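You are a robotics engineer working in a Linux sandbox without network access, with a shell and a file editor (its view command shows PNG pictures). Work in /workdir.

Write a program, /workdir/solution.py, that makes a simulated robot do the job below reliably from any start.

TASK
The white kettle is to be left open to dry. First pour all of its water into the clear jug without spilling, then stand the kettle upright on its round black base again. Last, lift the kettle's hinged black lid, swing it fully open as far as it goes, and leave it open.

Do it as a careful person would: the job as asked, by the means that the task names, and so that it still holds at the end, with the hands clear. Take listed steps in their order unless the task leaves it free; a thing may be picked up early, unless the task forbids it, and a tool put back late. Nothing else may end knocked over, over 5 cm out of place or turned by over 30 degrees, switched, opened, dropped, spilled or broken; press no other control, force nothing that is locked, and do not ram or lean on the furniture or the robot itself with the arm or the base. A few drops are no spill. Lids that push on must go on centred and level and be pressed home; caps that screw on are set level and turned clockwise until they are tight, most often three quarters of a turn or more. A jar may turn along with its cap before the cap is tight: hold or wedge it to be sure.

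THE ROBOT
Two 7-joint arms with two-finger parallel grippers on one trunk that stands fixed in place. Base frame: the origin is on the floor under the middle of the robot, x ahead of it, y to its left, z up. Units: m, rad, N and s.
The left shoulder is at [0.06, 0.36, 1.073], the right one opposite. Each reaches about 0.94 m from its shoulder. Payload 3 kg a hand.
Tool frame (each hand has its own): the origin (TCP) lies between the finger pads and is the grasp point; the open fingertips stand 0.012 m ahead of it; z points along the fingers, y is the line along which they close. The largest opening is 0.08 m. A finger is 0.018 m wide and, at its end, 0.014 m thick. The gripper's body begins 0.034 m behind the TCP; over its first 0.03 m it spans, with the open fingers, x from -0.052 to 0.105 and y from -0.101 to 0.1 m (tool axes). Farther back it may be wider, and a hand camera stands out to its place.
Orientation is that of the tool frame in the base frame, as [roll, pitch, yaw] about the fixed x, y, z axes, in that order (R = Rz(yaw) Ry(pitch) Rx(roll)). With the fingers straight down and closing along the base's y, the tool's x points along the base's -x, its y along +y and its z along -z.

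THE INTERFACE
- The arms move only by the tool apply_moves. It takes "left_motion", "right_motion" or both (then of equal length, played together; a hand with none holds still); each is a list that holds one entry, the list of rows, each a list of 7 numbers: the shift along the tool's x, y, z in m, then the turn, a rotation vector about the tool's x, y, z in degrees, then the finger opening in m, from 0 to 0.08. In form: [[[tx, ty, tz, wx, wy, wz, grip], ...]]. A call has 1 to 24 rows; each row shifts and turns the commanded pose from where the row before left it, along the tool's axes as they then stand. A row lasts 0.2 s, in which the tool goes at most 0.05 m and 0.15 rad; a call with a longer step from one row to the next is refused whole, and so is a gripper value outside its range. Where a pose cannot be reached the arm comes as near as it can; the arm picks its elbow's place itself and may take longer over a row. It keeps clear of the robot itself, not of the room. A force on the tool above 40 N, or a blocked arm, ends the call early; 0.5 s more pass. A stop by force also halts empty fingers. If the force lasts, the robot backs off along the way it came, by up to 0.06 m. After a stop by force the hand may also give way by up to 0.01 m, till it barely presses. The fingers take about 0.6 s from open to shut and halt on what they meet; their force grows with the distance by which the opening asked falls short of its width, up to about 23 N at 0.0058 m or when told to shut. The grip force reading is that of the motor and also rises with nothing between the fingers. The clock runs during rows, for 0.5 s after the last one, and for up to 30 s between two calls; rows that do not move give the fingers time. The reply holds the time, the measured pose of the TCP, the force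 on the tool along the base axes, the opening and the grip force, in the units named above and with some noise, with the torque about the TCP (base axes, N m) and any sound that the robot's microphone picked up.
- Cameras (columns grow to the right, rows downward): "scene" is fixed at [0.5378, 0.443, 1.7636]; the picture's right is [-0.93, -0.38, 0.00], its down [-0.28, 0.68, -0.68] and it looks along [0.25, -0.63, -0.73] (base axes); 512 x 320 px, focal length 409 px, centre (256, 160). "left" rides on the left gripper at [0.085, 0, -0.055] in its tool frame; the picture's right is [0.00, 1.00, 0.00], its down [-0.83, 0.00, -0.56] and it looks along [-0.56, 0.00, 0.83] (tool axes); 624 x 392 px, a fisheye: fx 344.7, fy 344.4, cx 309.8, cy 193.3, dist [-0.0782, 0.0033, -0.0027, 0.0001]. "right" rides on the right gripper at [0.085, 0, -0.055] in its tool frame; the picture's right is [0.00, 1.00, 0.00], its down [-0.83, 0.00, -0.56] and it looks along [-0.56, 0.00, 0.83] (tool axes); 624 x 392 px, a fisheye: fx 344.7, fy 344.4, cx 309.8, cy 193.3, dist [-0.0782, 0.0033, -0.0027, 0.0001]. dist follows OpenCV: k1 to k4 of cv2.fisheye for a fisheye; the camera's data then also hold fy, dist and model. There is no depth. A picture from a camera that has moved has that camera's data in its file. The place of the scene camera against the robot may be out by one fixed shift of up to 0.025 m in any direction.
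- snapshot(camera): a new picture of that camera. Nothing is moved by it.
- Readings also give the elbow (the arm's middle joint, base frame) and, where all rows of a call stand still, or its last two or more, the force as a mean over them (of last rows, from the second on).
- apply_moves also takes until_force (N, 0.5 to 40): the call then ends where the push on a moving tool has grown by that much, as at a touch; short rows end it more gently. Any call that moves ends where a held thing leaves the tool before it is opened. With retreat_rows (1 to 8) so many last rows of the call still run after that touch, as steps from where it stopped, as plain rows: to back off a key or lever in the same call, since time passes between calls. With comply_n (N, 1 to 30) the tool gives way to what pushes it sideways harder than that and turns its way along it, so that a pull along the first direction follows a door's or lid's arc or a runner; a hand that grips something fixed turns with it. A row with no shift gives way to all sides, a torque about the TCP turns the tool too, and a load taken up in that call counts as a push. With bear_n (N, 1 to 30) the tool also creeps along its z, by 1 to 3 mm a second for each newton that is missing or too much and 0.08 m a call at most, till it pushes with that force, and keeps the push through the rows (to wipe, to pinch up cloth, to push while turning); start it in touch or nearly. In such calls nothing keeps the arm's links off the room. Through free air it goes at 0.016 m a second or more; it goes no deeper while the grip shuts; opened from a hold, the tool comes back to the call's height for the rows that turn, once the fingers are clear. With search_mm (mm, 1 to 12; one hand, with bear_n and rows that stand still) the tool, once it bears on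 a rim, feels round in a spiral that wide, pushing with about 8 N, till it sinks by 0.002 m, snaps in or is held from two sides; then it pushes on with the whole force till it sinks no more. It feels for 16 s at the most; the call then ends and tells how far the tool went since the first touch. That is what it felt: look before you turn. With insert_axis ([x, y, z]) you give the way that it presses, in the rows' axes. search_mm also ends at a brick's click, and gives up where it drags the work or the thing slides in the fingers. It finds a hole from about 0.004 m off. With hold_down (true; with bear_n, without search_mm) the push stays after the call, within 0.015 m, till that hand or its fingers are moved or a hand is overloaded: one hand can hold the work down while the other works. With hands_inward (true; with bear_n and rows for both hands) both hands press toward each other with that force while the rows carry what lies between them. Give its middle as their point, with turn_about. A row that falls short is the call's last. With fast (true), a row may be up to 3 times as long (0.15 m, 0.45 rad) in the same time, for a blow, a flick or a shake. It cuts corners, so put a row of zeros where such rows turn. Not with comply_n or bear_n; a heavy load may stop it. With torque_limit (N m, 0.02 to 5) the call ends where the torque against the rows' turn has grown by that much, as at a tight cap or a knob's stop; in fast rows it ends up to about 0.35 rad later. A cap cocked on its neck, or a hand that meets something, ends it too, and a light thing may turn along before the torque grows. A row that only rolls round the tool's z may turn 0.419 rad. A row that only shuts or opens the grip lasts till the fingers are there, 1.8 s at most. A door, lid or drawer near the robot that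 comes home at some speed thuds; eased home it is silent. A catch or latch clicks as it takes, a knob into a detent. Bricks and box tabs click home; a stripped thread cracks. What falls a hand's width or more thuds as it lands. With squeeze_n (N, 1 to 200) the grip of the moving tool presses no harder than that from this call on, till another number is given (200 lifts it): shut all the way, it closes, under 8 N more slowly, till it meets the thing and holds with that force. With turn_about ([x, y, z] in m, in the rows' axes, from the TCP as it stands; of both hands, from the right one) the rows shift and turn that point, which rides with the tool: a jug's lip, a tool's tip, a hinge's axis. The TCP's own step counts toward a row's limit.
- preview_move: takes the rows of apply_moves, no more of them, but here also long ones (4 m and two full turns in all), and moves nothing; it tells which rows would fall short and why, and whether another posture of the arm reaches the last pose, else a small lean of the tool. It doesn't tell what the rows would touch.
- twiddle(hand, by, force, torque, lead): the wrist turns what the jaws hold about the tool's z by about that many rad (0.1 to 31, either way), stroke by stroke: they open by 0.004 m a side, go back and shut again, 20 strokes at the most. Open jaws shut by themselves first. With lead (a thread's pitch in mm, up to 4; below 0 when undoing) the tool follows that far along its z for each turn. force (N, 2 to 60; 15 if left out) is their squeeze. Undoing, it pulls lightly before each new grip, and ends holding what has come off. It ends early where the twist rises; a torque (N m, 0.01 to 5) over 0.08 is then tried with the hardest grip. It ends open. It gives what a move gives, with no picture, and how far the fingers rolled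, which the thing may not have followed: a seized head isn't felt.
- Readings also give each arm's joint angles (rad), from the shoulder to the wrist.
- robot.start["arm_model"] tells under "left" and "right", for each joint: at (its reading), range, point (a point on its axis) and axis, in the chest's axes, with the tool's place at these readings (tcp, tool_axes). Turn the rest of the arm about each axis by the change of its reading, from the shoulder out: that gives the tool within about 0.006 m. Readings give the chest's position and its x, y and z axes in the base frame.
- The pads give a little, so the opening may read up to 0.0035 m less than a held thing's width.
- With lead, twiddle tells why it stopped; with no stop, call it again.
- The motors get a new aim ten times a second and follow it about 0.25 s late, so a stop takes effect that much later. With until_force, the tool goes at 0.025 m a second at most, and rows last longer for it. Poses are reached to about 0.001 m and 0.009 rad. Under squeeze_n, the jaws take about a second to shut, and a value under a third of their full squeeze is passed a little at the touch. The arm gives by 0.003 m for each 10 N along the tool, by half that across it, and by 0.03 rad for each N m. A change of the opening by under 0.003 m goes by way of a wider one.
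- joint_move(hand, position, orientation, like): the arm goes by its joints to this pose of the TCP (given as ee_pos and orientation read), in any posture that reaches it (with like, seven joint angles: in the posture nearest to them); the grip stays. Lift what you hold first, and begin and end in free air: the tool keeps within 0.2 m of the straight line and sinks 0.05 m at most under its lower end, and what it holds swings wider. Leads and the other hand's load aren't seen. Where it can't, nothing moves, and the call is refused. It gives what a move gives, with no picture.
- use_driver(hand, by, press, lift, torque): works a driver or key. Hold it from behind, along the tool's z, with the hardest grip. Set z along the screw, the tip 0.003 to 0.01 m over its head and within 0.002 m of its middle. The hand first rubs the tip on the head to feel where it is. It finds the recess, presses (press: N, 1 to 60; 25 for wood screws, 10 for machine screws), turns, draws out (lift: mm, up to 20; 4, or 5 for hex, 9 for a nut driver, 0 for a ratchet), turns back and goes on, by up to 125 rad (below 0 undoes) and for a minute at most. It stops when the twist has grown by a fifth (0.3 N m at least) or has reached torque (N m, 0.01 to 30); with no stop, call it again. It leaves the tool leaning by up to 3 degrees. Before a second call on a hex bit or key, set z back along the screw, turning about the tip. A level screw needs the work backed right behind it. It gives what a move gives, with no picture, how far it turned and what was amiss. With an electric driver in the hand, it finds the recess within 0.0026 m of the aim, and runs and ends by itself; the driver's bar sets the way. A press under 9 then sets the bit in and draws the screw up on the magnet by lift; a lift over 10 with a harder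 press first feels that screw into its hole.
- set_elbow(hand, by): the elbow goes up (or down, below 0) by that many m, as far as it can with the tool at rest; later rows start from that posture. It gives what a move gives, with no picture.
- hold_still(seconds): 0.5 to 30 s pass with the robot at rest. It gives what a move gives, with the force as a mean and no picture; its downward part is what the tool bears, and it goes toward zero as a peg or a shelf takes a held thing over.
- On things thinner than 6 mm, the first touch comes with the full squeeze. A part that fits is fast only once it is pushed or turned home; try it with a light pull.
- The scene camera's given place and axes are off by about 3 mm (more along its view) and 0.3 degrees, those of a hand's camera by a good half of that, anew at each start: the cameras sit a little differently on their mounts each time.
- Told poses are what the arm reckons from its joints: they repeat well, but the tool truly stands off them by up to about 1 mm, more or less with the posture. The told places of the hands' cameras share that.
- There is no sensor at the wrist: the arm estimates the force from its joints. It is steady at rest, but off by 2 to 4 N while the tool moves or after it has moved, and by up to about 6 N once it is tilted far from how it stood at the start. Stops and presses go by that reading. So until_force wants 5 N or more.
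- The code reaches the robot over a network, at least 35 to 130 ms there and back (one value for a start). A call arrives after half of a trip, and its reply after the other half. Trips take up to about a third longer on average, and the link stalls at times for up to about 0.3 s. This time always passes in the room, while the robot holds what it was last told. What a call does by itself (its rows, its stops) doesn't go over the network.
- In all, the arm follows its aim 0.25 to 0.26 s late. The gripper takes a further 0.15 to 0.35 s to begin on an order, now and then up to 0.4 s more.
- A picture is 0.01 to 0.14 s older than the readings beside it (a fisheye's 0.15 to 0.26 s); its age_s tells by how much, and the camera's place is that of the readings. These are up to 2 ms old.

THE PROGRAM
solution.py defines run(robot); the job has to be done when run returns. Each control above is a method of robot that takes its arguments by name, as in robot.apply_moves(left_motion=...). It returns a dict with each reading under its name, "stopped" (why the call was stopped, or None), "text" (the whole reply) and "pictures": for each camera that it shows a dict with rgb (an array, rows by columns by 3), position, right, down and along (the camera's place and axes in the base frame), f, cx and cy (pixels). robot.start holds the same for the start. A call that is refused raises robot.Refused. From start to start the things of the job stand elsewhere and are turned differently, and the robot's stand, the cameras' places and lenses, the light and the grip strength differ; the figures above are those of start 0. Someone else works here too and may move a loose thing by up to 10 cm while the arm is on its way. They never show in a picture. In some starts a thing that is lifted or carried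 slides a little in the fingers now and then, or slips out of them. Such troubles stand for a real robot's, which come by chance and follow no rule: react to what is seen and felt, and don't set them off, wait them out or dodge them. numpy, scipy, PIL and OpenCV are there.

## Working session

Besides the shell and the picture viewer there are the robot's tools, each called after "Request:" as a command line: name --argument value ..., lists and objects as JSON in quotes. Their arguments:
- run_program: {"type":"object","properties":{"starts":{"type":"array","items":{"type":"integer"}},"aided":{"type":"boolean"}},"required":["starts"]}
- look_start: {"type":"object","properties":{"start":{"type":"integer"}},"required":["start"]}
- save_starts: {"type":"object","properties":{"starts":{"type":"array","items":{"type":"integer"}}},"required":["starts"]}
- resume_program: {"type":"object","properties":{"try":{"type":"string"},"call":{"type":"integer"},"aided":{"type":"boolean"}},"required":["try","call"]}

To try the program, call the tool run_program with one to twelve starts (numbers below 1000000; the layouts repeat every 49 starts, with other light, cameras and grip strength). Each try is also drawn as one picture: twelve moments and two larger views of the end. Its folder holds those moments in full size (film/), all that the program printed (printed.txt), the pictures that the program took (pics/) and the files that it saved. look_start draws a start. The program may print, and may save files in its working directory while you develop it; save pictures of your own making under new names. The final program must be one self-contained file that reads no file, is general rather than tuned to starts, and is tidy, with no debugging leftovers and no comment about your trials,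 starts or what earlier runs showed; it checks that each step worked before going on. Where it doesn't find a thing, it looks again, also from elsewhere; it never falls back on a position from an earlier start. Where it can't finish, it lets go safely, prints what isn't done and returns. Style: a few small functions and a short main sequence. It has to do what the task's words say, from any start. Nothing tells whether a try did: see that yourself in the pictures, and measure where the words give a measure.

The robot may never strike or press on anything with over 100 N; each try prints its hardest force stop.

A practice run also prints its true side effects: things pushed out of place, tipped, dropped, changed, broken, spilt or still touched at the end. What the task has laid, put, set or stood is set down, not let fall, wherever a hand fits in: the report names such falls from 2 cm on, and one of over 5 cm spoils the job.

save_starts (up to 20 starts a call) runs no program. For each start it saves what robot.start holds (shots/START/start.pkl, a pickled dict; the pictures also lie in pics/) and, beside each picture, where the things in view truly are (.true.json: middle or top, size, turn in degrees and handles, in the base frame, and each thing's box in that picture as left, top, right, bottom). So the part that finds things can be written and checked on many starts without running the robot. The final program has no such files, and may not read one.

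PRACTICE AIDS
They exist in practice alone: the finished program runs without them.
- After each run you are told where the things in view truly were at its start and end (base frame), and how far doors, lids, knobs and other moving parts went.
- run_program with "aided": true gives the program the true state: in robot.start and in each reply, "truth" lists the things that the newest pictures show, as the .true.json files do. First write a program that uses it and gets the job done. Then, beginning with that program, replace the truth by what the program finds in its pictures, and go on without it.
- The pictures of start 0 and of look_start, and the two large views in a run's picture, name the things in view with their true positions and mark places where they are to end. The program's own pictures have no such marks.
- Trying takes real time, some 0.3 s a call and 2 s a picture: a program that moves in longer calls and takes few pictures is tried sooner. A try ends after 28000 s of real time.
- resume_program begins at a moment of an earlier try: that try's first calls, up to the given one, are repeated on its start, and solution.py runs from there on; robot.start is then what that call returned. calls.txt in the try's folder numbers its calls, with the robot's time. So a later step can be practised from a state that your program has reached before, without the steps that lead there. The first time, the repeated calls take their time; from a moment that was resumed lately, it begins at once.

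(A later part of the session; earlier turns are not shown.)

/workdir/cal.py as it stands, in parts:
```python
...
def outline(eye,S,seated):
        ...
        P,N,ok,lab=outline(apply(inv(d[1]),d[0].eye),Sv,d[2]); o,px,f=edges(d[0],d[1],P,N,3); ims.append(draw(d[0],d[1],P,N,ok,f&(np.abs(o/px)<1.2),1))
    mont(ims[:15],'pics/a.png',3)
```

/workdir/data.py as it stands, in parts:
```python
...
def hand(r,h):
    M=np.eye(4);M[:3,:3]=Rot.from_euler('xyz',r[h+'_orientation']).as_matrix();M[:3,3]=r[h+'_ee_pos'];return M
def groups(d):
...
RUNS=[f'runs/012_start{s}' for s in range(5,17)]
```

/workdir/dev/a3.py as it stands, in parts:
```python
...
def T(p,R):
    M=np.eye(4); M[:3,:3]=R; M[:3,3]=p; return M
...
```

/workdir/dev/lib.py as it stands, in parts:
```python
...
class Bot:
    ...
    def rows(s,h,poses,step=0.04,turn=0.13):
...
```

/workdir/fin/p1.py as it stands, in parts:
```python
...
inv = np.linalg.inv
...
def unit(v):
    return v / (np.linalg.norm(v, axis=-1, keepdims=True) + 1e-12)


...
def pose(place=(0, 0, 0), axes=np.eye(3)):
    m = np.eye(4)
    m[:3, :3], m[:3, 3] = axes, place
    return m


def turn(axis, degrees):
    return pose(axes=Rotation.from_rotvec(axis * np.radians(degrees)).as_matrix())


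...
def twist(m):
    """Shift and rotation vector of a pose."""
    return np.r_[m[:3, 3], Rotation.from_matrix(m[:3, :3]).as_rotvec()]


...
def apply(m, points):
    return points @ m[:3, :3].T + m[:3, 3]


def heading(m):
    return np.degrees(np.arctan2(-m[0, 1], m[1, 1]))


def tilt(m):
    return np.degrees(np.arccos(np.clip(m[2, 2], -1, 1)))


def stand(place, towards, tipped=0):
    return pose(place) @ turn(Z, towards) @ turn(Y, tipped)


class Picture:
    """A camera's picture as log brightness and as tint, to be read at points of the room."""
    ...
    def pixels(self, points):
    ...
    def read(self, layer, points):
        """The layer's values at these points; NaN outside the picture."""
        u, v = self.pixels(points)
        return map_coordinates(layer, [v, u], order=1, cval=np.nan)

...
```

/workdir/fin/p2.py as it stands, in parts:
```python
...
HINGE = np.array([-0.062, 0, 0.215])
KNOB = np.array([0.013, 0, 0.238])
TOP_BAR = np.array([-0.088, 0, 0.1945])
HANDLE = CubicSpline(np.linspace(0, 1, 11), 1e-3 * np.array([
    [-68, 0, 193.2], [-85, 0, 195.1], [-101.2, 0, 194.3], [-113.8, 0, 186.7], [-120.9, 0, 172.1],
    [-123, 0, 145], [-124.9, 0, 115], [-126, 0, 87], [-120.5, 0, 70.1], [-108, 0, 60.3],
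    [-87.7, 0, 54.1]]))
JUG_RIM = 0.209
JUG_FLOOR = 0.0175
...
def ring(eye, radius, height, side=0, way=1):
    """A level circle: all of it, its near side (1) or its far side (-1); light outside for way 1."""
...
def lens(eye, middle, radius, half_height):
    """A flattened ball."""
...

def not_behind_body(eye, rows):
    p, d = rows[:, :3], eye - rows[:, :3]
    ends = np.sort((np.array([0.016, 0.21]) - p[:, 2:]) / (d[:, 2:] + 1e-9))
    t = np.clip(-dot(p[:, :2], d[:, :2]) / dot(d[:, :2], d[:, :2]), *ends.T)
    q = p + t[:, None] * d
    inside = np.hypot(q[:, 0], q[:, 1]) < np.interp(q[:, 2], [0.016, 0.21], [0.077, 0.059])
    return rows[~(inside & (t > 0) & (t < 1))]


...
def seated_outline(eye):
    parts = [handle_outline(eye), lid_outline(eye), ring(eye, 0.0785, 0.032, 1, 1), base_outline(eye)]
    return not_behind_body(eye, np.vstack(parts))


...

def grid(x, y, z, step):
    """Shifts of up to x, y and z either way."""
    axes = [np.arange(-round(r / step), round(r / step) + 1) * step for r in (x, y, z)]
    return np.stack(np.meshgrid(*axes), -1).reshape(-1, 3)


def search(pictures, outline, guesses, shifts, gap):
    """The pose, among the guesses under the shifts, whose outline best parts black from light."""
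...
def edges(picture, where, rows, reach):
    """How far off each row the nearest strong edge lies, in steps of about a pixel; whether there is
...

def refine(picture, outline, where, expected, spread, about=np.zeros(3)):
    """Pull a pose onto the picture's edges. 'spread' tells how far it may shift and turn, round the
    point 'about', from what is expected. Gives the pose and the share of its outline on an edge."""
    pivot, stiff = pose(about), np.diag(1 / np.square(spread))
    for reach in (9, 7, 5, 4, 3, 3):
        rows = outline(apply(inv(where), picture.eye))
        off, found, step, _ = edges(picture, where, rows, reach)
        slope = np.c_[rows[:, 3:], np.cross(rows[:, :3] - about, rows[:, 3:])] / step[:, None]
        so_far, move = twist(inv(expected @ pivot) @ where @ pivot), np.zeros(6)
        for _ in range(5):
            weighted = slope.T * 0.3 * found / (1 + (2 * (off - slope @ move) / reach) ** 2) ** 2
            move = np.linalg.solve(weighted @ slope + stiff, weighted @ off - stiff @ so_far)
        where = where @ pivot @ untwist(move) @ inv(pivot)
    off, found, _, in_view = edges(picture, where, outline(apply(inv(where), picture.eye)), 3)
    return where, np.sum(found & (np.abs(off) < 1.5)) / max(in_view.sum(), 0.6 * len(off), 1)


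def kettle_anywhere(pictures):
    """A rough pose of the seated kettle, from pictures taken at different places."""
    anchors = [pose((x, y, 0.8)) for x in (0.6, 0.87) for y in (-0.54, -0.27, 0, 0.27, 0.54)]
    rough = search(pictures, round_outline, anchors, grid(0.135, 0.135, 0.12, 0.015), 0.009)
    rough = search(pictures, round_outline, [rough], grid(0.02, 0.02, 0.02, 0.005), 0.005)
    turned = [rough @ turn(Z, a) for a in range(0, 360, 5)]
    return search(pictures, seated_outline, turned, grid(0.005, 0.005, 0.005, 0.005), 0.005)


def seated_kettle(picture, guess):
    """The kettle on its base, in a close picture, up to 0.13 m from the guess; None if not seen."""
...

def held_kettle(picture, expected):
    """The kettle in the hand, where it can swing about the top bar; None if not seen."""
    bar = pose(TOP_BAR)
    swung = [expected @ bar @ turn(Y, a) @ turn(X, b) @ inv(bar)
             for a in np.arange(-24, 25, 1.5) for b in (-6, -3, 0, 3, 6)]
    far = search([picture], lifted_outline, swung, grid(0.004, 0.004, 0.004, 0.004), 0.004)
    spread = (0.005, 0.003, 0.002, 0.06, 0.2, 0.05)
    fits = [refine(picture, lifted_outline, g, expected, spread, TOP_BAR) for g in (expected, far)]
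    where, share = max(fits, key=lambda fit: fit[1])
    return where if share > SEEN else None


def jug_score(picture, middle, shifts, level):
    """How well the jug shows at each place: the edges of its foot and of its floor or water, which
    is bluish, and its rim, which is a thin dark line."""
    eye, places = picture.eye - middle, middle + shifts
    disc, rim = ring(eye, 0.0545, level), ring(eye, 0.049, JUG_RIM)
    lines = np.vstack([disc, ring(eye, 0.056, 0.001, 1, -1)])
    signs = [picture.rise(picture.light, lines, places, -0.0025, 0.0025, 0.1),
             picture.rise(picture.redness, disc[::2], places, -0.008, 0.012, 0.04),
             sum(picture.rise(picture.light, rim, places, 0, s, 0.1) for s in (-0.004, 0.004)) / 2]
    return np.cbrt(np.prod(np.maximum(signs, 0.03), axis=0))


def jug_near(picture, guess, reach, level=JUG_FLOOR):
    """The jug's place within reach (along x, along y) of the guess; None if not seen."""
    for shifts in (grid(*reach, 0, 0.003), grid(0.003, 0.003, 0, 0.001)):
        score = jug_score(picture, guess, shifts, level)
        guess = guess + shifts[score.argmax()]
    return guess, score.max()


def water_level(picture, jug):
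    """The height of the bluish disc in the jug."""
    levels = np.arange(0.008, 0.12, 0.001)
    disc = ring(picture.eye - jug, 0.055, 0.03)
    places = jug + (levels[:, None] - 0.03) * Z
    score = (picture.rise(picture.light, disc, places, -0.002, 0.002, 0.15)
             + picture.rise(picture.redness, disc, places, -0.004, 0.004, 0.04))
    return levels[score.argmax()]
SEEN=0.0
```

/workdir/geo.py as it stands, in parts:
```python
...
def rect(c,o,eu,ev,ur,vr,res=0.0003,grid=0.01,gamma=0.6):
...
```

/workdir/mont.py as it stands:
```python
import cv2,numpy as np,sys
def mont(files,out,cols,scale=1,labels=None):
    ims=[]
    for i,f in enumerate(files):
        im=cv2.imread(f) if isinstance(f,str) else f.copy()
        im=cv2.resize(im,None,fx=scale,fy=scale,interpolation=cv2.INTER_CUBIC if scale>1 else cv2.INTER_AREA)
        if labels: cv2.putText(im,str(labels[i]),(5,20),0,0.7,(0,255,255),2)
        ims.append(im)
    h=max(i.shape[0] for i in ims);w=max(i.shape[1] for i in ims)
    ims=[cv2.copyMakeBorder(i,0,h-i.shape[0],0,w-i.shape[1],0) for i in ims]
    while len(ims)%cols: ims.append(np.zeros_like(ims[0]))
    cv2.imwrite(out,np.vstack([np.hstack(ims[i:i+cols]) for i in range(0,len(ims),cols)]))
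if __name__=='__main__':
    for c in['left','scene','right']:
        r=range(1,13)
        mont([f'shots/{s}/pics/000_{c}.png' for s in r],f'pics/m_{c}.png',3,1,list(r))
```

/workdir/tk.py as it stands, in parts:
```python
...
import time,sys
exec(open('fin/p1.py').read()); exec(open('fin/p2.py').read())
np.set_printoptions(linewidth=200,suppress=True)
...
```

```bash
cd /workdir; cat > tk2.py <<'E'
from data import *
import time,sys
from mont import mont
exec(open('fin/p1.py').read()); exec(open('fin/p2.py').read())
np.set_printoptions(linewidth=200,suppress=True)
rng=np.random.default_rng(0); sc=np.array([1e3]*3+[57.3]*3)
def rep(nm,E): E=np.array(E); print(nm.ljust(13),'mean',np.round(E.mean(0),1),'max',np.round(np.abs(E).max(0),1),'share',np.round([E[:,-1].min(),E[:,-1].mean()],2))
def draw(pic,K,outline):
    im=pic.data['rgb'][...,::-1]; im=(255*(im/255.)**0.7).astype(np.uint8).copy(); rows=outline(apply(inv(K),pic.eye)); off,f,_,_=edges(pic,K,rows,3)
    u,v=pic.pixels(apply(K,rows[:,:3]))
    for i in range(len(rows)): cv2.circle(im,(int(u[i]+.5),int(v[i]+.5)),1,(0,255,0) if f[i] and abs(off[i])<1.5 else (0,0,255),-1)
    return im[::-1,::-1].copy() if pic.axes[1][2]>0.05 else im
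if __name__=='__main__':
  GS=[groups(d) for d in RUNS]; D={}; ims=[]
  for G in GS:
    hold=None
    for g in G:
        pic=Picture(g['pics'].get('right') or g['pics']['left']); K=g['K']
        if g['name'] in('kettle','turned','bar'):
            guess=stand(K[:3,3]+rng.uniform(-1,1,3)*[.02,.02,.025],heading(K)+rng.uniform(-5,5)); r=search([pic],seated_outline,[guess@turn(Z,a) for a in(-8,0,8)],grid(.032,.032,.032,.008),.006)
            r,s=refine(pic,seated_outline,r,r,(.02,.02,.02,.002,.002,.3)); D.setdefault(g['name']+'freez',[]).append([*twist(inv(K)@r)*sc,s])
        if g['name'] in('post','bar','knob'):
            guess=stand(K[:3,3]+rng.uniform(-1,1,3)*[.005,.005,.003],heading(K)+rng.uniform(-1,1))
            r,s=refine(pic,seated_outline,guess,guess,(.006,.006,.003,.002,.002,.02)); D.setdefault(g['name']+'local',[]).append([*twist(inv(K)@r)*sc,s])
            if s<0.66: ims.append(draw(pic,r,seated_outline))
        if g['name']=='turned': K0=seated_kettle(pic,K); bias=K0[:3,3]-K[:3,3]
        if g['name']=='grip': hold=inv(K0)@hand(g['read'],'left')
        if g['name']=='stood': hold=None
        if g['name']=='back':
            b=search([pic],base_outline,[K0],grid(.13,.13,0,.004),.004); b,s=refine(pic,base_outline,b,b,(.02,.02,.0005,.001,.001,.001)); D.setdefault('base',[]).append([*(b[:3,3]-G[1]['K'][:3,3]-bias)*1e3,s])
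        if hold is not None:
            H=hand(g['read'],'left'); low=g['name'] in('grip','lift','down','touch'); lo=lifted_outline
            if low: lifted_outline=standing_outline
            r=held_kettle(pic,H@inv(hold)); s=refine(pic,lifted_outline,r,r,[1e-5]*6)[1]
            if g['name'] in('down','touch') and G is GS[8]: ims.append(draw(pic,r,lifted_outline))
            lifted_outline=lo; hold=inv(r)@H
            if low or g['name']=='back': D.setdefault(g['name'],[]).append([*twist(inv(pose(bias)@K)@r)*sc,s])
  for k,E in D.items(): rep(k,E)
  mont(ims[:9],'pics/a.png',3)
E
python tk2.py
```

```text
kettlefreez   mean [-0.6 -0.6 -0.7 -0.   0.   0.2  0.9] max [3.2 2.8 3.8 0.1 0.1 0.4 0.9] share [0.84 0.87]
postlocal     mean [ 0.3 -0.7  0.7  0.   0.   0.   0.8] max [4.7 2.1 2.2 0.  0.1 0.4 0.8] share [0.73 0.77]
turnedfreez   mean [ 5.5  0.7 -1.5  0.  -0.1 -0.6  0.7] max [25.5  5.9  6.3  0.2  0.3  4.1  0.8] share [0.48 0.72]
barfreez      mean [-1.4  1.   2.6  0.  -0.1 -0.2  0.8] max [5.5 4.8 5.8 0.2 0.3 0.5 0.9] share [0.73 0.8 ]
barlocal      mean [-1.3  1.   2.6  0.  -0.1 -0.1  0.8] max [5.2 4.6 5.7 0.2 0.3 0.4 0.8] share [0.72 0.8 ]
grip          mean [-1.2 -0.4  0.3 -0.   0.5 -0.3  0.7] max [2.3 2.9 1.3 0.5 0.8 0.7 0.7] share [0.63 0.66]
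lift          mean [-2.  -1.4  0.8 -0.7  0.6  0.1  0.6] max [3.2 4.1 2.1 1.2 0.8 0.7 0.8] share [0.57 0.63]
base          mean [ 0.4 -0.4 -0.2  1. ] max [2.9 2.  0.7 1. ] share [0.98 0.98]
back          mean [-1.7 -0.5  0.6 -0.1  0.5 -0.3  0.8] max [6.7 3.2 4.3 0.5 1.3 0.9 0.9] share [0.69 0.82]
down          mean [-2.8 -1.1  0.9 -0.4  0.8 -0.1  0.7] max [5.5 4.2 3.1 1.3 1.3 0.8 0.7] share [0.57 0.66]
touch         mean [-2.4 -0.2  0.6  0.1  0.9 -0.3  0.7] max [4.3 3.2 2.3 0.6 1.3 0.7 0.7] share [0.65 0.67]
knoblocal     mean [ 0.6 -0.2  0.3 -0.  -0.1  0.2  0.7] max [4.  2.1 4.3 0.3 0.3 1.  0.7] share [0.63 0.67]
```

View /workdir/pics/a.png

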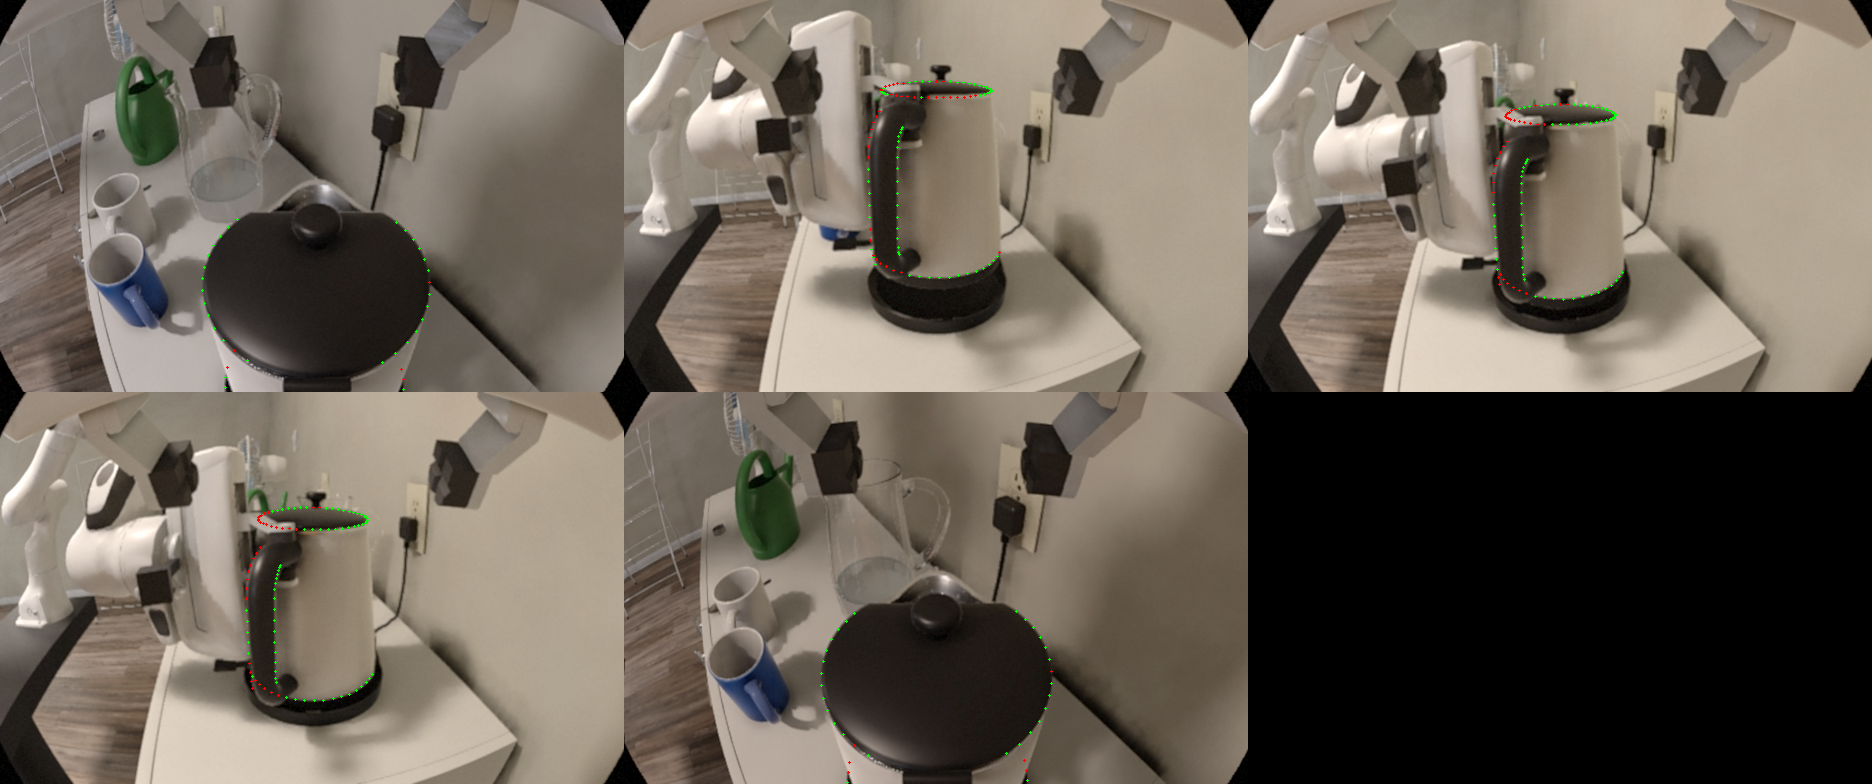

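```bash
cd /workdir; cat > tk3.py <<'E'
from tk2 import *
from geo import rect
GS=[groups(d) for d in RUNS]; ims=[]
for nm in('touch','stood'):
  acc=[];acc2=[]
  for G in GS:
    g=[g for g in G if g['name']==nm][0]; pic=Picture(g['pics']['right']); K=stand([*g['K'][:2,3],.8],heading(g['K']))
    K,s=refine(pic,standing_outline,K,K,(.003,.003,.003,.003,.003,.03))
    c=dict(g['pics']['right'])
    for k in('position','right','down','along'): c[k]=np.array(c[k])
    for z,a in((0.214,acc),(0.032,acc2)):
        v=unit(K[:3,3]+z*Z-pic.eye); u=unit(np.cross(v,Z)); w=np.cross(u,v); o=K[:3,3]+z*Z
        im=rect(c,o,u,w,(-.12,.12),(-.09,.05),res=0.0003,grid=0,gamma=0.7)
        if G is GS[4] or G is GS[8]:
            rows=seated_outline(apply(inv(K),pic.eye)); P=apply(K,rows[:,:3]); d=P-pic.eye; Q=pic.eye+d*(dot(o-pic.eye,v)/dot(d,v))[:,None]-o
            for q in Q: cv2.circle(im,(int((q@u+.12)/.0003),int((.05-q@w)/.0003)),2,(0,255,0),-1)
            ims.append(im)
mont(ims[:6],'pics/a.png',2)
E
python tk3.py
```

```text
(no output)
```

View /workdir/pics/a.png

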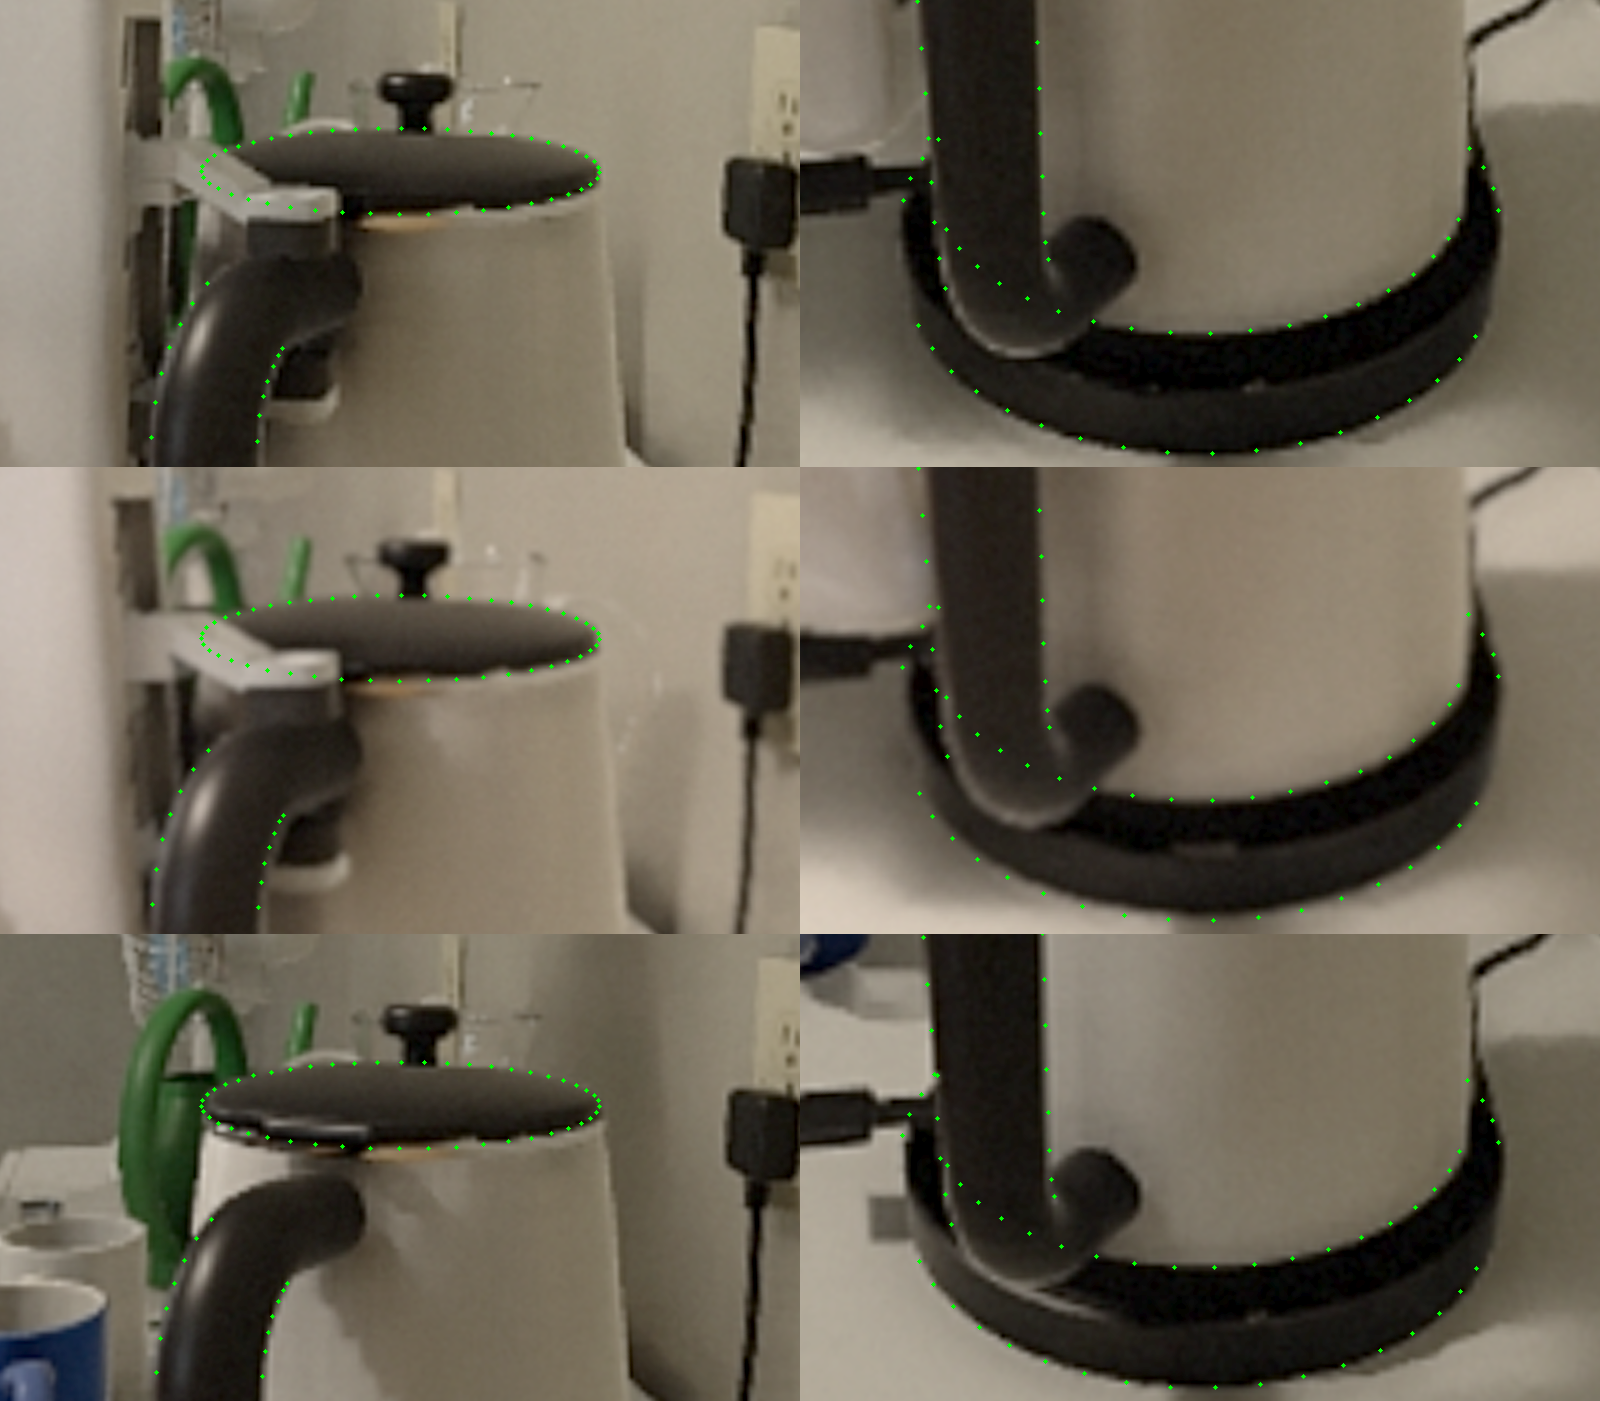

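```bash
cd /workdir; cat > cal2.py <<'E'
from tk2 import *
H0=HANDLE(np.linspace(0,1,11))[:,[0,2]]
S=dict(H=H0,hr=np.array([11.5,11.6,11.4,10.7,11.2])*1e-3,lid=np.array([0.214,0.059,0.007,0.006]),knob=np.array([0.013,0.237,0.0117,0.005]),rings=np.array([[0.032,0.0785],[0.017,0.0767],[0.001,0.0897],[0.022,0.0897]]))
def fring(eye,r,z,side,way):
    p=r*CIRCLE+z*Z; v=unit(eye-p); o=unit(np.cross(np.cross(Z,CIRCLE),v)); return np.c_[p,o*np.sign(o[:,2:])*way],side*dot(CIRCLE,v)>0.1
def outl(eye,S,mode):
    sp=CubicSpline(np.linspace(0,1,11),np.c_[S['H'][:,0],np.zeros(11),S['H'][:,1]]); t=np.linspace(0,1,41); c=sp(t); T=unit(sp(t,1)); r=np.interp(t,np.linspace(0,1,5),S['hr'])
    v=unit(eye-c); N=unit(np.cross(T,v)); out=[]
    for s in(1,-1): out.append((np.c_[c+s*r[:,None]*N,s*N],np.ones(41,bool),0))
    z,r,hu,hd=S['lid']
    for h,sg in((hu,1),(hd,-1)):
        L=lens(eye,z*Z,r,h); out.append((L,(L[:,0]<.04)&(L[:,0]>-.053)&(sg*(L[:,2]-z)>0),1 if sg>0 else 7))
    x,z,r,h=S['knob']; L=lens(eye,np.array([x,0,z]),r,h)[::4]; out.append((L,L[:,5]>-.5,2))
    for i,(way,side,use) in enumerate(((1,1,True),(-1,1,mode=='lift'),(-1,1,mode=='seat'),(1,-1,mode=='seat'))):
        z,r=S['rings'][i]; L,ok=fring(eye,r,z,side,way); out.append((L,ok&use,3+i))
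    rows,ok=[np.concatenate([o[i] for o in out]) for i in range(2)]; lab=np.concatenate([np.full(len(o[0]),o[2]) for o in out])
    vis=np.zeros(len(rows),bool); vis[not_behind_body(eye,np.c_[rows,np.arange(len(rows))])[:,6].astype(int)]=True
    view=unit(rows[:,:3]-eye); d=c[None]-eye; al=dot(view[:,None],d); gap=np.linalg.norm(d-al[...,None]*view[:,None],axis=2)
    return rows,ok&vis&(gap.min(1)>0.0100),lab
D=[]
for d in RUNS:
    for g in groups(d):
        m={'kettle':'stand','post':'stand','turned':'stand','bar':'stand','stood':'stand','knob':'stand','grip':'stand','touch':'stand','up':'lift','back':'lift','ready':'lift','pour77':'lift','pour112':'lift'}.get(g['name'])
        if g['name']=='kettle': m='seat'
        if m:
            K=g['K'] if m=='lift' else stand([*g['K'][:2,3],.8],heading(g['K']))
            for cam,c in g['pics'].items():
                if cam=='right' or g['name']=='bar': D.append([Picture(c),K,m,K,g['name']+cam])
keys=list(S); sizes=[S[k].size for k in keys]; v=np.concatenate([S[k].ravel() for k in keys]); v0=v.copy()
def unpack(v): return {k:a.reshape(S[k].shape) for k,a in zip(keys,np.split(v,np.cumsum(sizes)[:-1]))}
sp=np.array([.0018]*3+[.004]*3); ab=np.array([0,0,.12])
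for it in range(5):
    Sv=unpack(v); Hh=np.zeros((len(v),len(v))); b=np.zeros(len(v)); res={}
    for d in D:
        pic=d[0]; o=lambda e:(lambda r:r[0][r[1]])(outl(e,Sv,d[2])); K,sh=refine(pic,o,d[3],d[3],sp,ab); d[1]=K; eye=apply(inv(K),pic.eye); rows,ok,lab=outl(eye,Sv,d[2]); r,f,px,_=edges(pic,K,rows,3); f&=ok; P,N=rows[:,:3],rows[:,3:]
        Js=np.stack([dot(outl(eye,unpack(v+1e-5*e),d[2])[0][:,:3]-P,N)/1e-5 for e in np.eye(len(v))],1)/px[:,None]
        Jp=np.c_[N,np.cross(P-ab,N)]/px[:,None]; Dp=1/sp; x0=twist(inv(d[3]@pose(ab))@K@pose(ab))
        w=f/(1+(r/1.5)**2)**2*0.3; Hpp=Jp.T@(w[:,None]*Jp)+np.diag(Dp*Dp); Hps=Jp.T@(w[:,None]*Js); bp=Jp.T@(w*r)-Dp*Dp*x0
        Hh+=Js.T@(w[:,None]*Js)-Hps.T@np.linalg.solve(Hpp,Hps); b+=Js.T@(w*r)-Hps.T@np.linalg.solve(Hpp,bp)
        for l in range(8): res.setdefault(l,[]).extend(r[f&(lab==l)])
        res.setdefault(d[4],[]).append(sh)
    v=v+1.3*np.linalg.solve(Hh+np.eye(len(v))/0.001**2,b-(v-v0)/0.002**2)
print({l:(len(r),round(float(np.median(r)),2),round(float(np.median(np.abs(r))),2)) for l,r in res.items()})
Sv=unpack(v)
for k in Sv: print(k,np.round(Sv[k]*1e3,1).tolist())
E={}
for d in D:
    o=lambda e:(lambda r:r[0][r[1]])(outl(e,Sv,d[2])); K,sh=refine(d[0],o,d[1],d[3],(.005,.004,.003,.06,.2,.05),TOP_BAR); E.setdefault(d[4],[]).append(twist(inv(d[3])@K)*sc)
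for k,e in E.items(): print(k,np.round(np.mean(e,0),1),np.round(np.std(e,0),1))
E
time python cal2.py
```

```text
{0: (8546, 0.0, 0.44), 1: (2002, 0.01, 0.43), 2: (598, 0.0, 0.41), 3: (2185, -0.01, 0.11), 4: (1070, -0.0, 0.08), 5: (152, -0.01, 0.06), 6: (92, 0.03, 0.39), 7: (1114, 0.04, 0.48), 'kettleright': (12, 0.91, 0.91), 'postright': (12, 0.8, 0.8), 'turnedright': (12, 0.86, 0.86), 'barleft': (12, 0.94, 0.94), 'gripright': (12, 0.69, 0.69), 'upright': (12, 0.82, 0.82), 'readyright': (12, 0.72, 0.72), 'pour77right': (12, 0.7, 0.7), 'pour112right': (12, 0.74, 0.74), 'backright': (12, 0.81, 0.81), 'touchright': (12, 0.72, 0.72), 'stoodright': (12, 0.86, 0.86), 'knobright': (12, 0.76, 0.76)}
H [[-67.6, 193.6], [-85.5, 195.1], [-101.4, 194.2], [-113.6, 186.3], [-120.5, 172.4], [-122.8, 145.5], [-124.6, 114.3], [-125.7, 86.1], [-119.9, 70.4], [-108.7, 61.4], [-87.4, 54.4]]
hr [11.2, 11.4, 11.0, 10.4, 11.0]
lid [213.4, 59.3, 9.6, 7.6]
knob [12.7, 238.7, 11.4, 3.4]
rings [[32.3, 78.6], [17.1, 76.6], [1.7, 89.9], [21.9, 89.7]]
kettleright [-1.5 -0.7  0.3 -0.3  0.1  0. ] [1.7 1.6 1.8 0.2 0.1 0.1]
postright [ 0.6 -1.3  1.  -0.1 -0.5 -0.2] [2.8 1.1 1.1 0.2 0.2 0.1]
turnedright [ 1.3 -1.5 -1.  -0.3  0.1 -0.3] [2.3 1.5 1.5 0.1 0.1 0.3]
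barleft [-1.2  0.7  2.6 -0.1 -0.1 -0.1] [2.7 2.1 1.9 0.2 0.1 0.2]
gripright [-1.2 -1.7 -0.6 -0.4  1.  -0.3] [2.3 1.2 1.3 0.1 0.2 0.2]
upright [ 1.4 -0.9  0.2 -0.1 -0.6 -0.3] [2.5 1.9 1.6 0.3 0.3 0.2]
readyright [ 0.4  0.3 -0.4 -0.   0.   0.1] [1.6 1.  1.  0.2 0.3 0.3]
pour77right [ 1.1 -0.4  0.4 -0.1 -0.3  0.1] [1.  0.7 0.9 0.3 0.3 0.3]
pour112right [ 1.3  0.1  0.4 -0.4 -0.2  0.6] [0.8 0.9 0.7 0.3 0.3 0.2]
backright [ 1.7 -1.1  0.1 -0.1 -0.7 -0.3] [2.6 1.6 1.2 0.2 0.3 0.3]
touchright [-1.  -1.9 -0.2 -0.5  0.7 -0.3] [2.  1.5 1.2 0.2 0.2 0.3]
stoodright [ 0.7 -1.1 -1.1 -0.3  0.2 -0.1] [2.1 1.3 1.3 0.1 0.1 0.2]
knobright [ 2.4 -1.  -0.2 -0.2 -0.4 -0.2] [1.4 1.3 1.7 0.2 0.6 0.4]
real	1m16.498s
user	1m15.216s
sys	0m0.210s
```

```bash
cd /workdir; python - <<'E'
s=open('fin/p2.py').read()
a=s.index('HANDLE = CubicSpline'); b=s.index('JUG_RIM')
s=s[:a]+'''HANDLE = CubicSpline(np.linspace(0, 1, 11), 1e-3 * np.array([
    [-67.6, 0, 193.6], [-85.5, 0, 195.1], [-101.4, 0, 194.2], [-113.6, 0, 186.3],
    [-120.5, 0, 172.4], [-122.8, 0, 145.5], [-124.6, 0, 114.3], [-125.7, 0, 86.1],
    [-119.9, 0, 70.4], [-108.7, 0, 61.4], [-87.4, 0, 54.4]]))
'''+s[b:]
a=s.index('def not_behind_body'); b=s.index('def grid')
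s=s[:a]+'''def unhidden(eye, *parts):
    """The rows of the kettle's outline that neither its body nor its handle hides."""
    rows = np.vstack(parts)
    p, d = rows[:, :3], eye - rows[:, :3]
    ends = np.sort((np.array([0.016, 0.21]) - p[:, 2:]) / (d[:, 2:] + 1e-9))
    t = np.clip(-dot(p[:, :2], d[:, :2]) / dot(d[:, :2], d[:, :2]), *ends.T)
    q = p + t[:, None] * d
    in_body = np.hypot(q[:, 0], q[:, 1]) < np.interp(q[:, 2], [0.016, 0.21], [0.077, 0.059])
    to_handle = np.cross(unit(d)[:, None], HANDLE(np.linspace(0, 1, 41)) - eye)
    on_handle = np.linalg.norm(to_handle, axis=2).min(1) < 0.0098
    return rows[~(in_body & (t > 0) & (t < 1) | on_handle)]


def handle_outline(eye):
    t = np.linspace(0, 1, 41)
    middle, radius = HANDLE(t), np.interp(t, [0.3, 0.75], [0.0114, 0.0105])[:, None]
    out = unit(np.cross(HANDLE(t, 1), eye - middle))
    return np.vstack([np.c_[middle + radius * n, n] for n in (out, -out)])


def lid_outline(eye):
    """The lid without its hinge and its straight front, and the top of its knob."""
    lid, knob = lens(eye, 0.2142 * Z, 0.0593, LH), lens(eye, KNOB, 0.0114, 0.004)[::4]
    return np.vstack([lid[(lid[:, 0] > -0.053) & (lid[:, 0] < 0.04)], knob[knob[:, 5] > -0.5]])
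LH=0.008

def band_top(eye):
    return ring(eye, 0.0786, 0.0323, 1, 1)


def base_outline(eye):
    return np.vstack([ring(eye, 0.0898, 0.0015, 1, -1), ring(eye, 0.0898, 0.022, -1, 1)])


def round_outline(eye):
    """The black parts of the seated kettle that look alike however it is turned."""
    return unhidden(eye, lens(eye, 0.2142 * Z, 0.0593, 0.008), band_top(eye), base_outline(eye))[::2]


def seated_outline(eye):
    return unhidden(eye, handle_outline(eye), lid_outline(eye), band_top(eye), base_outline(eye))


def standing_outline(eye):
    return unhidden(eye, handle_outline(eye), lid_outline(eye), band_top(eye))


def lifted_outline(eye):
    return unhidden(eye, handle_outline(eye), band_top(eye), ring(eye, 0.0766, 0.0171, 1, -1))


'''+s[b:]
s=s.replace('def held_kettle(picture, expected):','def held_kettle(picture, expected, outline):').replace('search([picture], lifted_outline','search([picture], outline').replace('refine(picture, lifted_outline','refine(picture, outline')
open('fin/p2.py','w').write(s)
E
cat > tk4.py <<'E'
from tk2 import *
import tk2
GS=[groups(d) for d in RUNS]
def nolid(e): return unhidden(e,handle_outline(e),band_top(e))
def knob(e): return unhidden(e,handle_outline(e),band_top(e),lid_outline(e)[-8:])
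for nm,o,lh in(('stand8',standing_outline,.008),('stand7',standing_outline,.007),('stand6',standing_outline,.006),('nolid',nolid,.008),('knob',knob,.008)):
  tk2.LH=lh; D={}
  for G in GS:
    hold=None
    for g in G:
        pic=Picture(g['pics'].get('right') or g['pics']['left']); K=g['K']
        if g['name']=='turned': K0=seated_kettle(pic,K)
        if g['name']=='grip': hold=inv(K0)@hand(g['read'],'left')
        if g['name']=='stood': hold=None
        if g['name']=='back':
            b=search([pic],base_outline,[K0],grid(.13,.13,0,.004),.004); b,s=refine(pic,base_outline,b,b,(.02,.02,.0005,.001,.001,.001)); bias=b[:3,3]-G[1]['K'][:3,3]
        if hold is not None:
            H=hand(g['read'],'left'); low=g['name'] in('grip','lift','down','touch'); oo=o if low else lifted_outline
            if g['name'][:4] in('pour','drai'): hold=inv(K)@H; continue
            r=held_kettle(pic,H@inv(hold),oo); s=refine(pic,oo,r,r,[1e-5]*6)[1]; hold=inv(r)@H
            if g['name'] in('back','down','touch'): D.setdefault(g['name'],[]).append([*twist(inv(pose(bias)@K@pose(.016*Z))@r@pose(.016*Z))*sc,s])
  for k,E in D.items(): rep(nm+k,E)
E
python tk4.py
```

```text
stand8back    mean [ 1.5  0.8  0.3 -0.1 -0.2 -0.2  0.9] max [3.3 2.1 1.8 0.5 0.7 0.6 0.9] share [0.82 0.86]
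stand8down    mean [-1.1 -1.1  1.1 -0.7  0.5 -0.2  0.7] max [3.  2.6 2.6 1.3 0.8 0.6 0.8] share [0.69 0.74]
stand8touch   mean [-1.3 -0.8  0.9 -0.6  0.8 -0.2  0.7] max [2.9 1.8 2.1 0.9 1.3 0.6 0.7] share [0.65 0.69]
stand7back    mean [ 1.4  0.7  0.4 -0.1 -0.2 -0.2  0.9] max [3.4 2.1 1.9 0.5 0.7 0.6 0.9] share [0.82 0.86]
stand7down    mean [-1.1 -1.2  1.4 -0.7  0.3 -0.3  0.7] max [2.9 2.7 2.7 1.3 0.6 0.7 0.8] share [0.64 0.73]
stand7touch   mean [-1.6 -0.8  1.4 -0.5  0.7 -0.1  0.7] max [3.2 1.7 2.5 0.8 1.1 0.5 0.7] share [0.62 0.65]
stand6back    mean [ 1.3  0.7  0.5 -0.1 -0.2 -0.2  0.9] max [3.2 2.1 2.  0.5 0.7 0.6 0.9] share [0.82 0.86]
stand6down    mean [-1.  -1.4  1.5 -0.7  0.3 -0.3  0.7] max [3.  2.9 2.5 1.3 0.7 0.8 0.8] share [0.61 0.7 ]
stand6touch   mean [-1.6 -0.9  1.7 -0.5  0.6 -0.1  0.7] max [3.1 1.7 2.7 0.9 1.3 0.6 0.7] share [0.62 0.66]
nolidback     mean [ 1.5  0.8  0.3 -0.1 -0.2 -0.2  0.9] max [3.3 2.1 1.8 0.5 0.7 0.6 0.9] share [0.82 0.86]
noliddown     mean [-0.9 -0.7 -0.5 -1.1  1.1 -0.   0.8] max [2.3 2.1 2.2 1.7 1.8 0.4 0.9] share [0.73 0.81]
nolidtouch    mean [-0.9 -0.7 -0.9 -1.2  1.4  0.1  0.8] max [2.2 1.5 1.7 1.5 1.8 0.6 0.8] share [0.75 0.78]
knobback      mean [ 1.5  0.8  0.3 -0.1 -0.2 -0.2  0.9] max [3.3 2.1 1.8 0.5 0.7 0.6 0.9] share [0.82 0.86]
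knobdown      mean [-1.  -1.4  0.8 -0.8  0.6 -0.3  0.8] max [2.7 3.  2.3 1.4 1.2 0.7 0.9] share [0.73 0.8 ]
knobtouch     mean [-1.4 -1.3  0.8 -0.8  1.  -0.2  0.8] max [3.3 2.3 1.8 1.2 1.4 0.5 0.8] share [0.74 0.78]
```

```bash
cd /workdir; python - <<'E'
s=open('fin/p2.py').read()
s=s.replace('0.0593, LH)','0.0593, 0.008)').replace('LH=0.008\n','\n')
a=s.index('def seated_outline'); b=s.index('def standing_outline')
s=s[:a]+'''def body_outline(eye):
    return unhidden(eye, handle_outline(eye), band_top(eye))


'''+s[b:]
a=s.index('def kettle_anywhere'); b=s.index('def jug_score')
s=s[:a]+'''def best_fit(picture, outline, guesses, spread, least, expected=None, about=np.zeros(3)):
    """The best of the refined guesses; None if less than 'least' of its outline lies on edges."""
    fits = [refine(picture, outline, g, g if expected is None else expected, spread, about)
            for g in guesses]
    where, share = max(fits, key=lambda fit: fit[1])
    return where if share >= least else None


def kettle_anywhere(pictures):
    """A rough pose of the kettle on its base, from pictures taken at different places."""
    anchors = [pose((x, y, 0.8)) for x in (0.6, 0.87) for y in (-0.54, -0.27, 0, 0.27, 0.54)]
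    rough = search(pictures, round_outline, anchors, grid(0.135, 0.135, 0.12, 0.015), 0.009)
    rough = search(pictures, round_outline, [rough], grid(0.02, 0.02, 0.02, 0.005), 0.005)
    turned = [rough @ turn(Z, a) for a in range(0, 360, 5)]
    return search(pictures, standing_outline, turned, grid(0.005, 0.005, 0.005, 0.005), 0.005)


def standing_kettle(picture, guess, outline=standing_outline):
    """The upright kettle, up to 0.13 m from the guess."""
    turned = [guess @ turn(Z, a) for a in range(-40, 41, 8)]
    far = search([picture], outline, turned, grid(0.13, 0.13, 0.024, 0.008), 0.006)
    return best_fit(picture, outline, [guess, far], (0.02, 0.02, 0.01, 0.02, 0.02, 0.3), 0.6)


def kettle_still_there(picture, kettle):
    """The kettle as a hand sees it just before it grips."""
    return best_fit(picture, standing_outline, [kettle], (0.006, 0.006, 0.003, 0.003, 0.003, 0.02), 0.55)


def held_kettle(picture, expected, outline):
    """The kettle in the hand, where it can swing and slide a little at its top bar."""
    bar = pose(TOP_BAR)
    swung = [expected @ bar @ turn(Y, a) @ turn(X, b) @ inv(bar)
             for a in np.arange(-24, 25, 1.5) for b in range(-9, 10, 3)]
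    far = search([picture], outline, swung, grid(0.008, 0.008, 0.004, 0.004), 0.004)
    spread = (0.005, 0.003, 0.002, 0.06, 0.2, 0.05)
    return best_fit(picture, outline, [expected, far], spread, 0.55, expected, TOP_BAR)


def base_near(picture, guess, outline=base_outline):
    """The base's place on the counter, up to 0.13 m from the guess."""
    far = search([picture], outline, [pose(guess)], grid(0.13, 0.13, 0, 0.004), 0.004)
    found = best_fit(picture, outline, [pose(guess), far], (0.02, 0.02, BZ, 1e-3, 1e-3, 1e-3), 0.6)
    return None if found is None else found[:3, 3]
BZ=0.001


def hinged(angle):
    return pose(HINGE) @ turn(Y, -angle) @ pose(-HINGE)


def lid_angle(picture, kettle):
    """How many degrees the lid stands open."""
    kettle = standing_kettle(picture, kettle, body_outline)
    if kettle is None:
        return None
    lids = [kettle @ hinged(a) for a in range(0, 95)]
    return tilt(inv(kettle) @ search([picture], lid_outline, lids, np.zeros((1, 3)), 0.003))


'''+s[b:]
a=s.index('def jug_near'); b=s.index('def water_level')
s=s[:a]+'''def jug_near(picture, guess, reach=(0.13, 0.13), level=JUG_FLOOR):
    """The jug's place within reach (along x, along y) of the guess."""
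    for shifts in (grid(*reach, 0, 0.003), grid(0.003, 0.003, 0, 0.001)):
        score = jug_score(picture, guess, shifts, level)
        guess = guess + shifts[score.argmax()]
    return guess if score.max() > 0.41 else None


'''+s[b:]
s=s.replace('SEEN=0.0\n','')
open('fin/p2.py','w').write(s)
E
cat > tk5.py <<'E'
from tk2 import *
import tk2
GS=[groups(d) for d in RUNS]; D={}
_ref=tk2.refine; shares=[]
def rf(*a,**k):
    r=_ref(*a,**k); shares.append(r[1]); return r
tk2.refine=rf
def add(k,K,r):
    if r is None: print('NONE',k,np.round(shares,2))
    else: D.setdefault(k,[]).append([*twist(inv(K)@r)*sc,max(shares)])
    shares.clear()
t=time.time()
for G in GS:
    for g in G:
        pic=Picture(g['pics'].get('right') or g['pics']['left']); K=g['K']; n=g['name']
        if n in('kettle','turned','stood'):
            for big in(0,1):
                guess=stand(K[:3,3]+rng.uniform(-1,1,3)*([.1,.1,.02] if big else [.006,.006,.003]),heading(K)+rng.uniform(-1,1)*(35 if big else 4)); r=standing_kettle(pic,guess); add(n+str(big),K,r)
                if not big: K0=r
            if n!='kettle':
                b=base_near(pic,K0[:3,3],lambda e:ring(e,0.0898,0.0015,1,-1)); add('kettle-base',pose(K[:3,3]-G[1]['K'][:3,3]),None if b is None else pose(K0[:3,3]-b))
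        if n in('post','bar','knob'):
            guess=stand(K[:3,3]+rng.uniform(-1,1,3)*[.005,.005,.003],heading(K)+rng.uniform(-1,1)); add(n,K,kettle_still_there(pic,guess))
            for i in range(4):
                a=rng.uniform(0,7); guess=pose(rng.uniform(.02,.1)*np.array([np.cos(a),np.sin(a),0]))@K; r=kettle_still_there(pic,guess)
                if r is not None and np.linalg.norm((r-K)[:3,3])>.006: print('false',n,shares,np.round((r-K)[:3,3],3))
                shares.clear()
        if n=='back':
            for bz in(.0005,.002,.01):
                tk2.BZ=bz; b=base_near(pic,K0[:3,3]+rng.uniform(-.1,.1,3)*[1,1,0]); r=held_kettle(pic,K,lifted_outline); add('base%g'%bz,pose(K[:3,3]-G[1]['K'][:3,3]),pose(r[:3,3]-b))
            tk2.BZ=.001
        if n=='end': a=lid_angle(pic,K); print(round(a,1),round(max(shares),2),end='; '); shares.clear()
        if n=='kettle': print(round(lid_angle(pic,K),1),end=' '); shares.clear()
print(time.time()-t)
for k,E in D.items(): rep(k,E)
E
python tk5.py; python tk.py a
```

```text
0.0 81.0 0.93; 0.0 80.0 0.95; 0.0 81.0 0.95; 0.0 82.0 0.97; 0.0 81.0 0.97; 0.0 81.0 0.95; 0.0 80.0 0.95; 0.0 NONE bar [0.42]
80.0 0.97; 0.0 81.0 0.94; 0.0 81.0 0.95; 0.0 78.0 0.98; 0.0 85.0 0.98; 158.89070510864258
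kettle0       mean [-1.4 -0.9  0.2 -0.4  0.   0.1  0.9] max [4.1 3.  4.2 0.6 0.3 0.3 0.9] share [0.9  0.93]
kettle1       mean [-1.4 -0.9  0.1 -0.4  0.   0.1  0.9] max [4.2 3.  4.2 0.6 0.3 0.3 0.9] share [0.89 0.93]
post          mean [-0.  -1.   0.5  0.  -0.  -0.1  0.8] max [4.2 2.3 2.1 0.1 0.2 0.5 0.8] share [0.77 0.8 ]
turned0       mean [ 1.7 -1.3 -1.  -0.3 -0.1 -0.3  0.9] max [5.9 4.1 3.1 0.5 0.5 0.5 0.9] share [0.83 0.86]
turned1       mean [ 1.7 -1.3 -1.1 -0.3 -0.1 -0.3  0.9] max [5.7 4.2 3.1 0.6 0.5 0.6 0.9] share [0.83 0.86]
kettle-base   mean [0.5 0.7 0.1 0.  0.  0.  1. ] max [1.5 1.5 0.5 0.  0.  0.  1. ] share [0.94 0.99]
bar           mean [-1.2  1.1  2.8 -0.  -0.2 -0.1  1. ] max [5.3 4.7 6.  0.2 0.4 0.6 1. ] share [0.94 0.96]
base0.0005    mean [0.3 1.7 0.4 0.  0.  0.  1. ] max [2.1 3.7 2.1 0.  0.  0.  1. ] share [0.93 0.96]
base0.002     mean [0.2 1.4 0.6 0.  0.  0.  1. ] max [2.  2.8 2.  0.  0.  0.  1. ] share [0.93 0.95]
base0.01      mean [0.2 1.1 0.8 0.  0.  0.  1. ] max [2.1 2.5 2.  0.  0.  0.  1. ] share [0.93 0.95]
stood0        mean [ 1.1 -0.8 -1.1 -0.3  0.  -0.1  0.9] max [4.3 3.7 3.1 0.5 0.3 0.4 0.9] share [0.83 0.86]
stood1        mean [ 1.2 -0.9 -1.2 -0.3  0.  -0.2  0.9] max [4.5 3.7 3.3 0.5 0.3 0.4 0.9] share [0.83 0.85]
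knob          mean [ 1.2 -0.2 -0.4 -0.  -0.1 -0.1  0.7] max [4.6 2.2 3.7 0.3 0.3 0.9 0.8] share [0.69 0.73]
start         mean [-2.2 -0.9 -4.6 -0.   0.   0.2] max [ 8.5 10.  20.1  0.   0.1  5. ] share [-5.02  0.2 ]
1.2564888730341075
```

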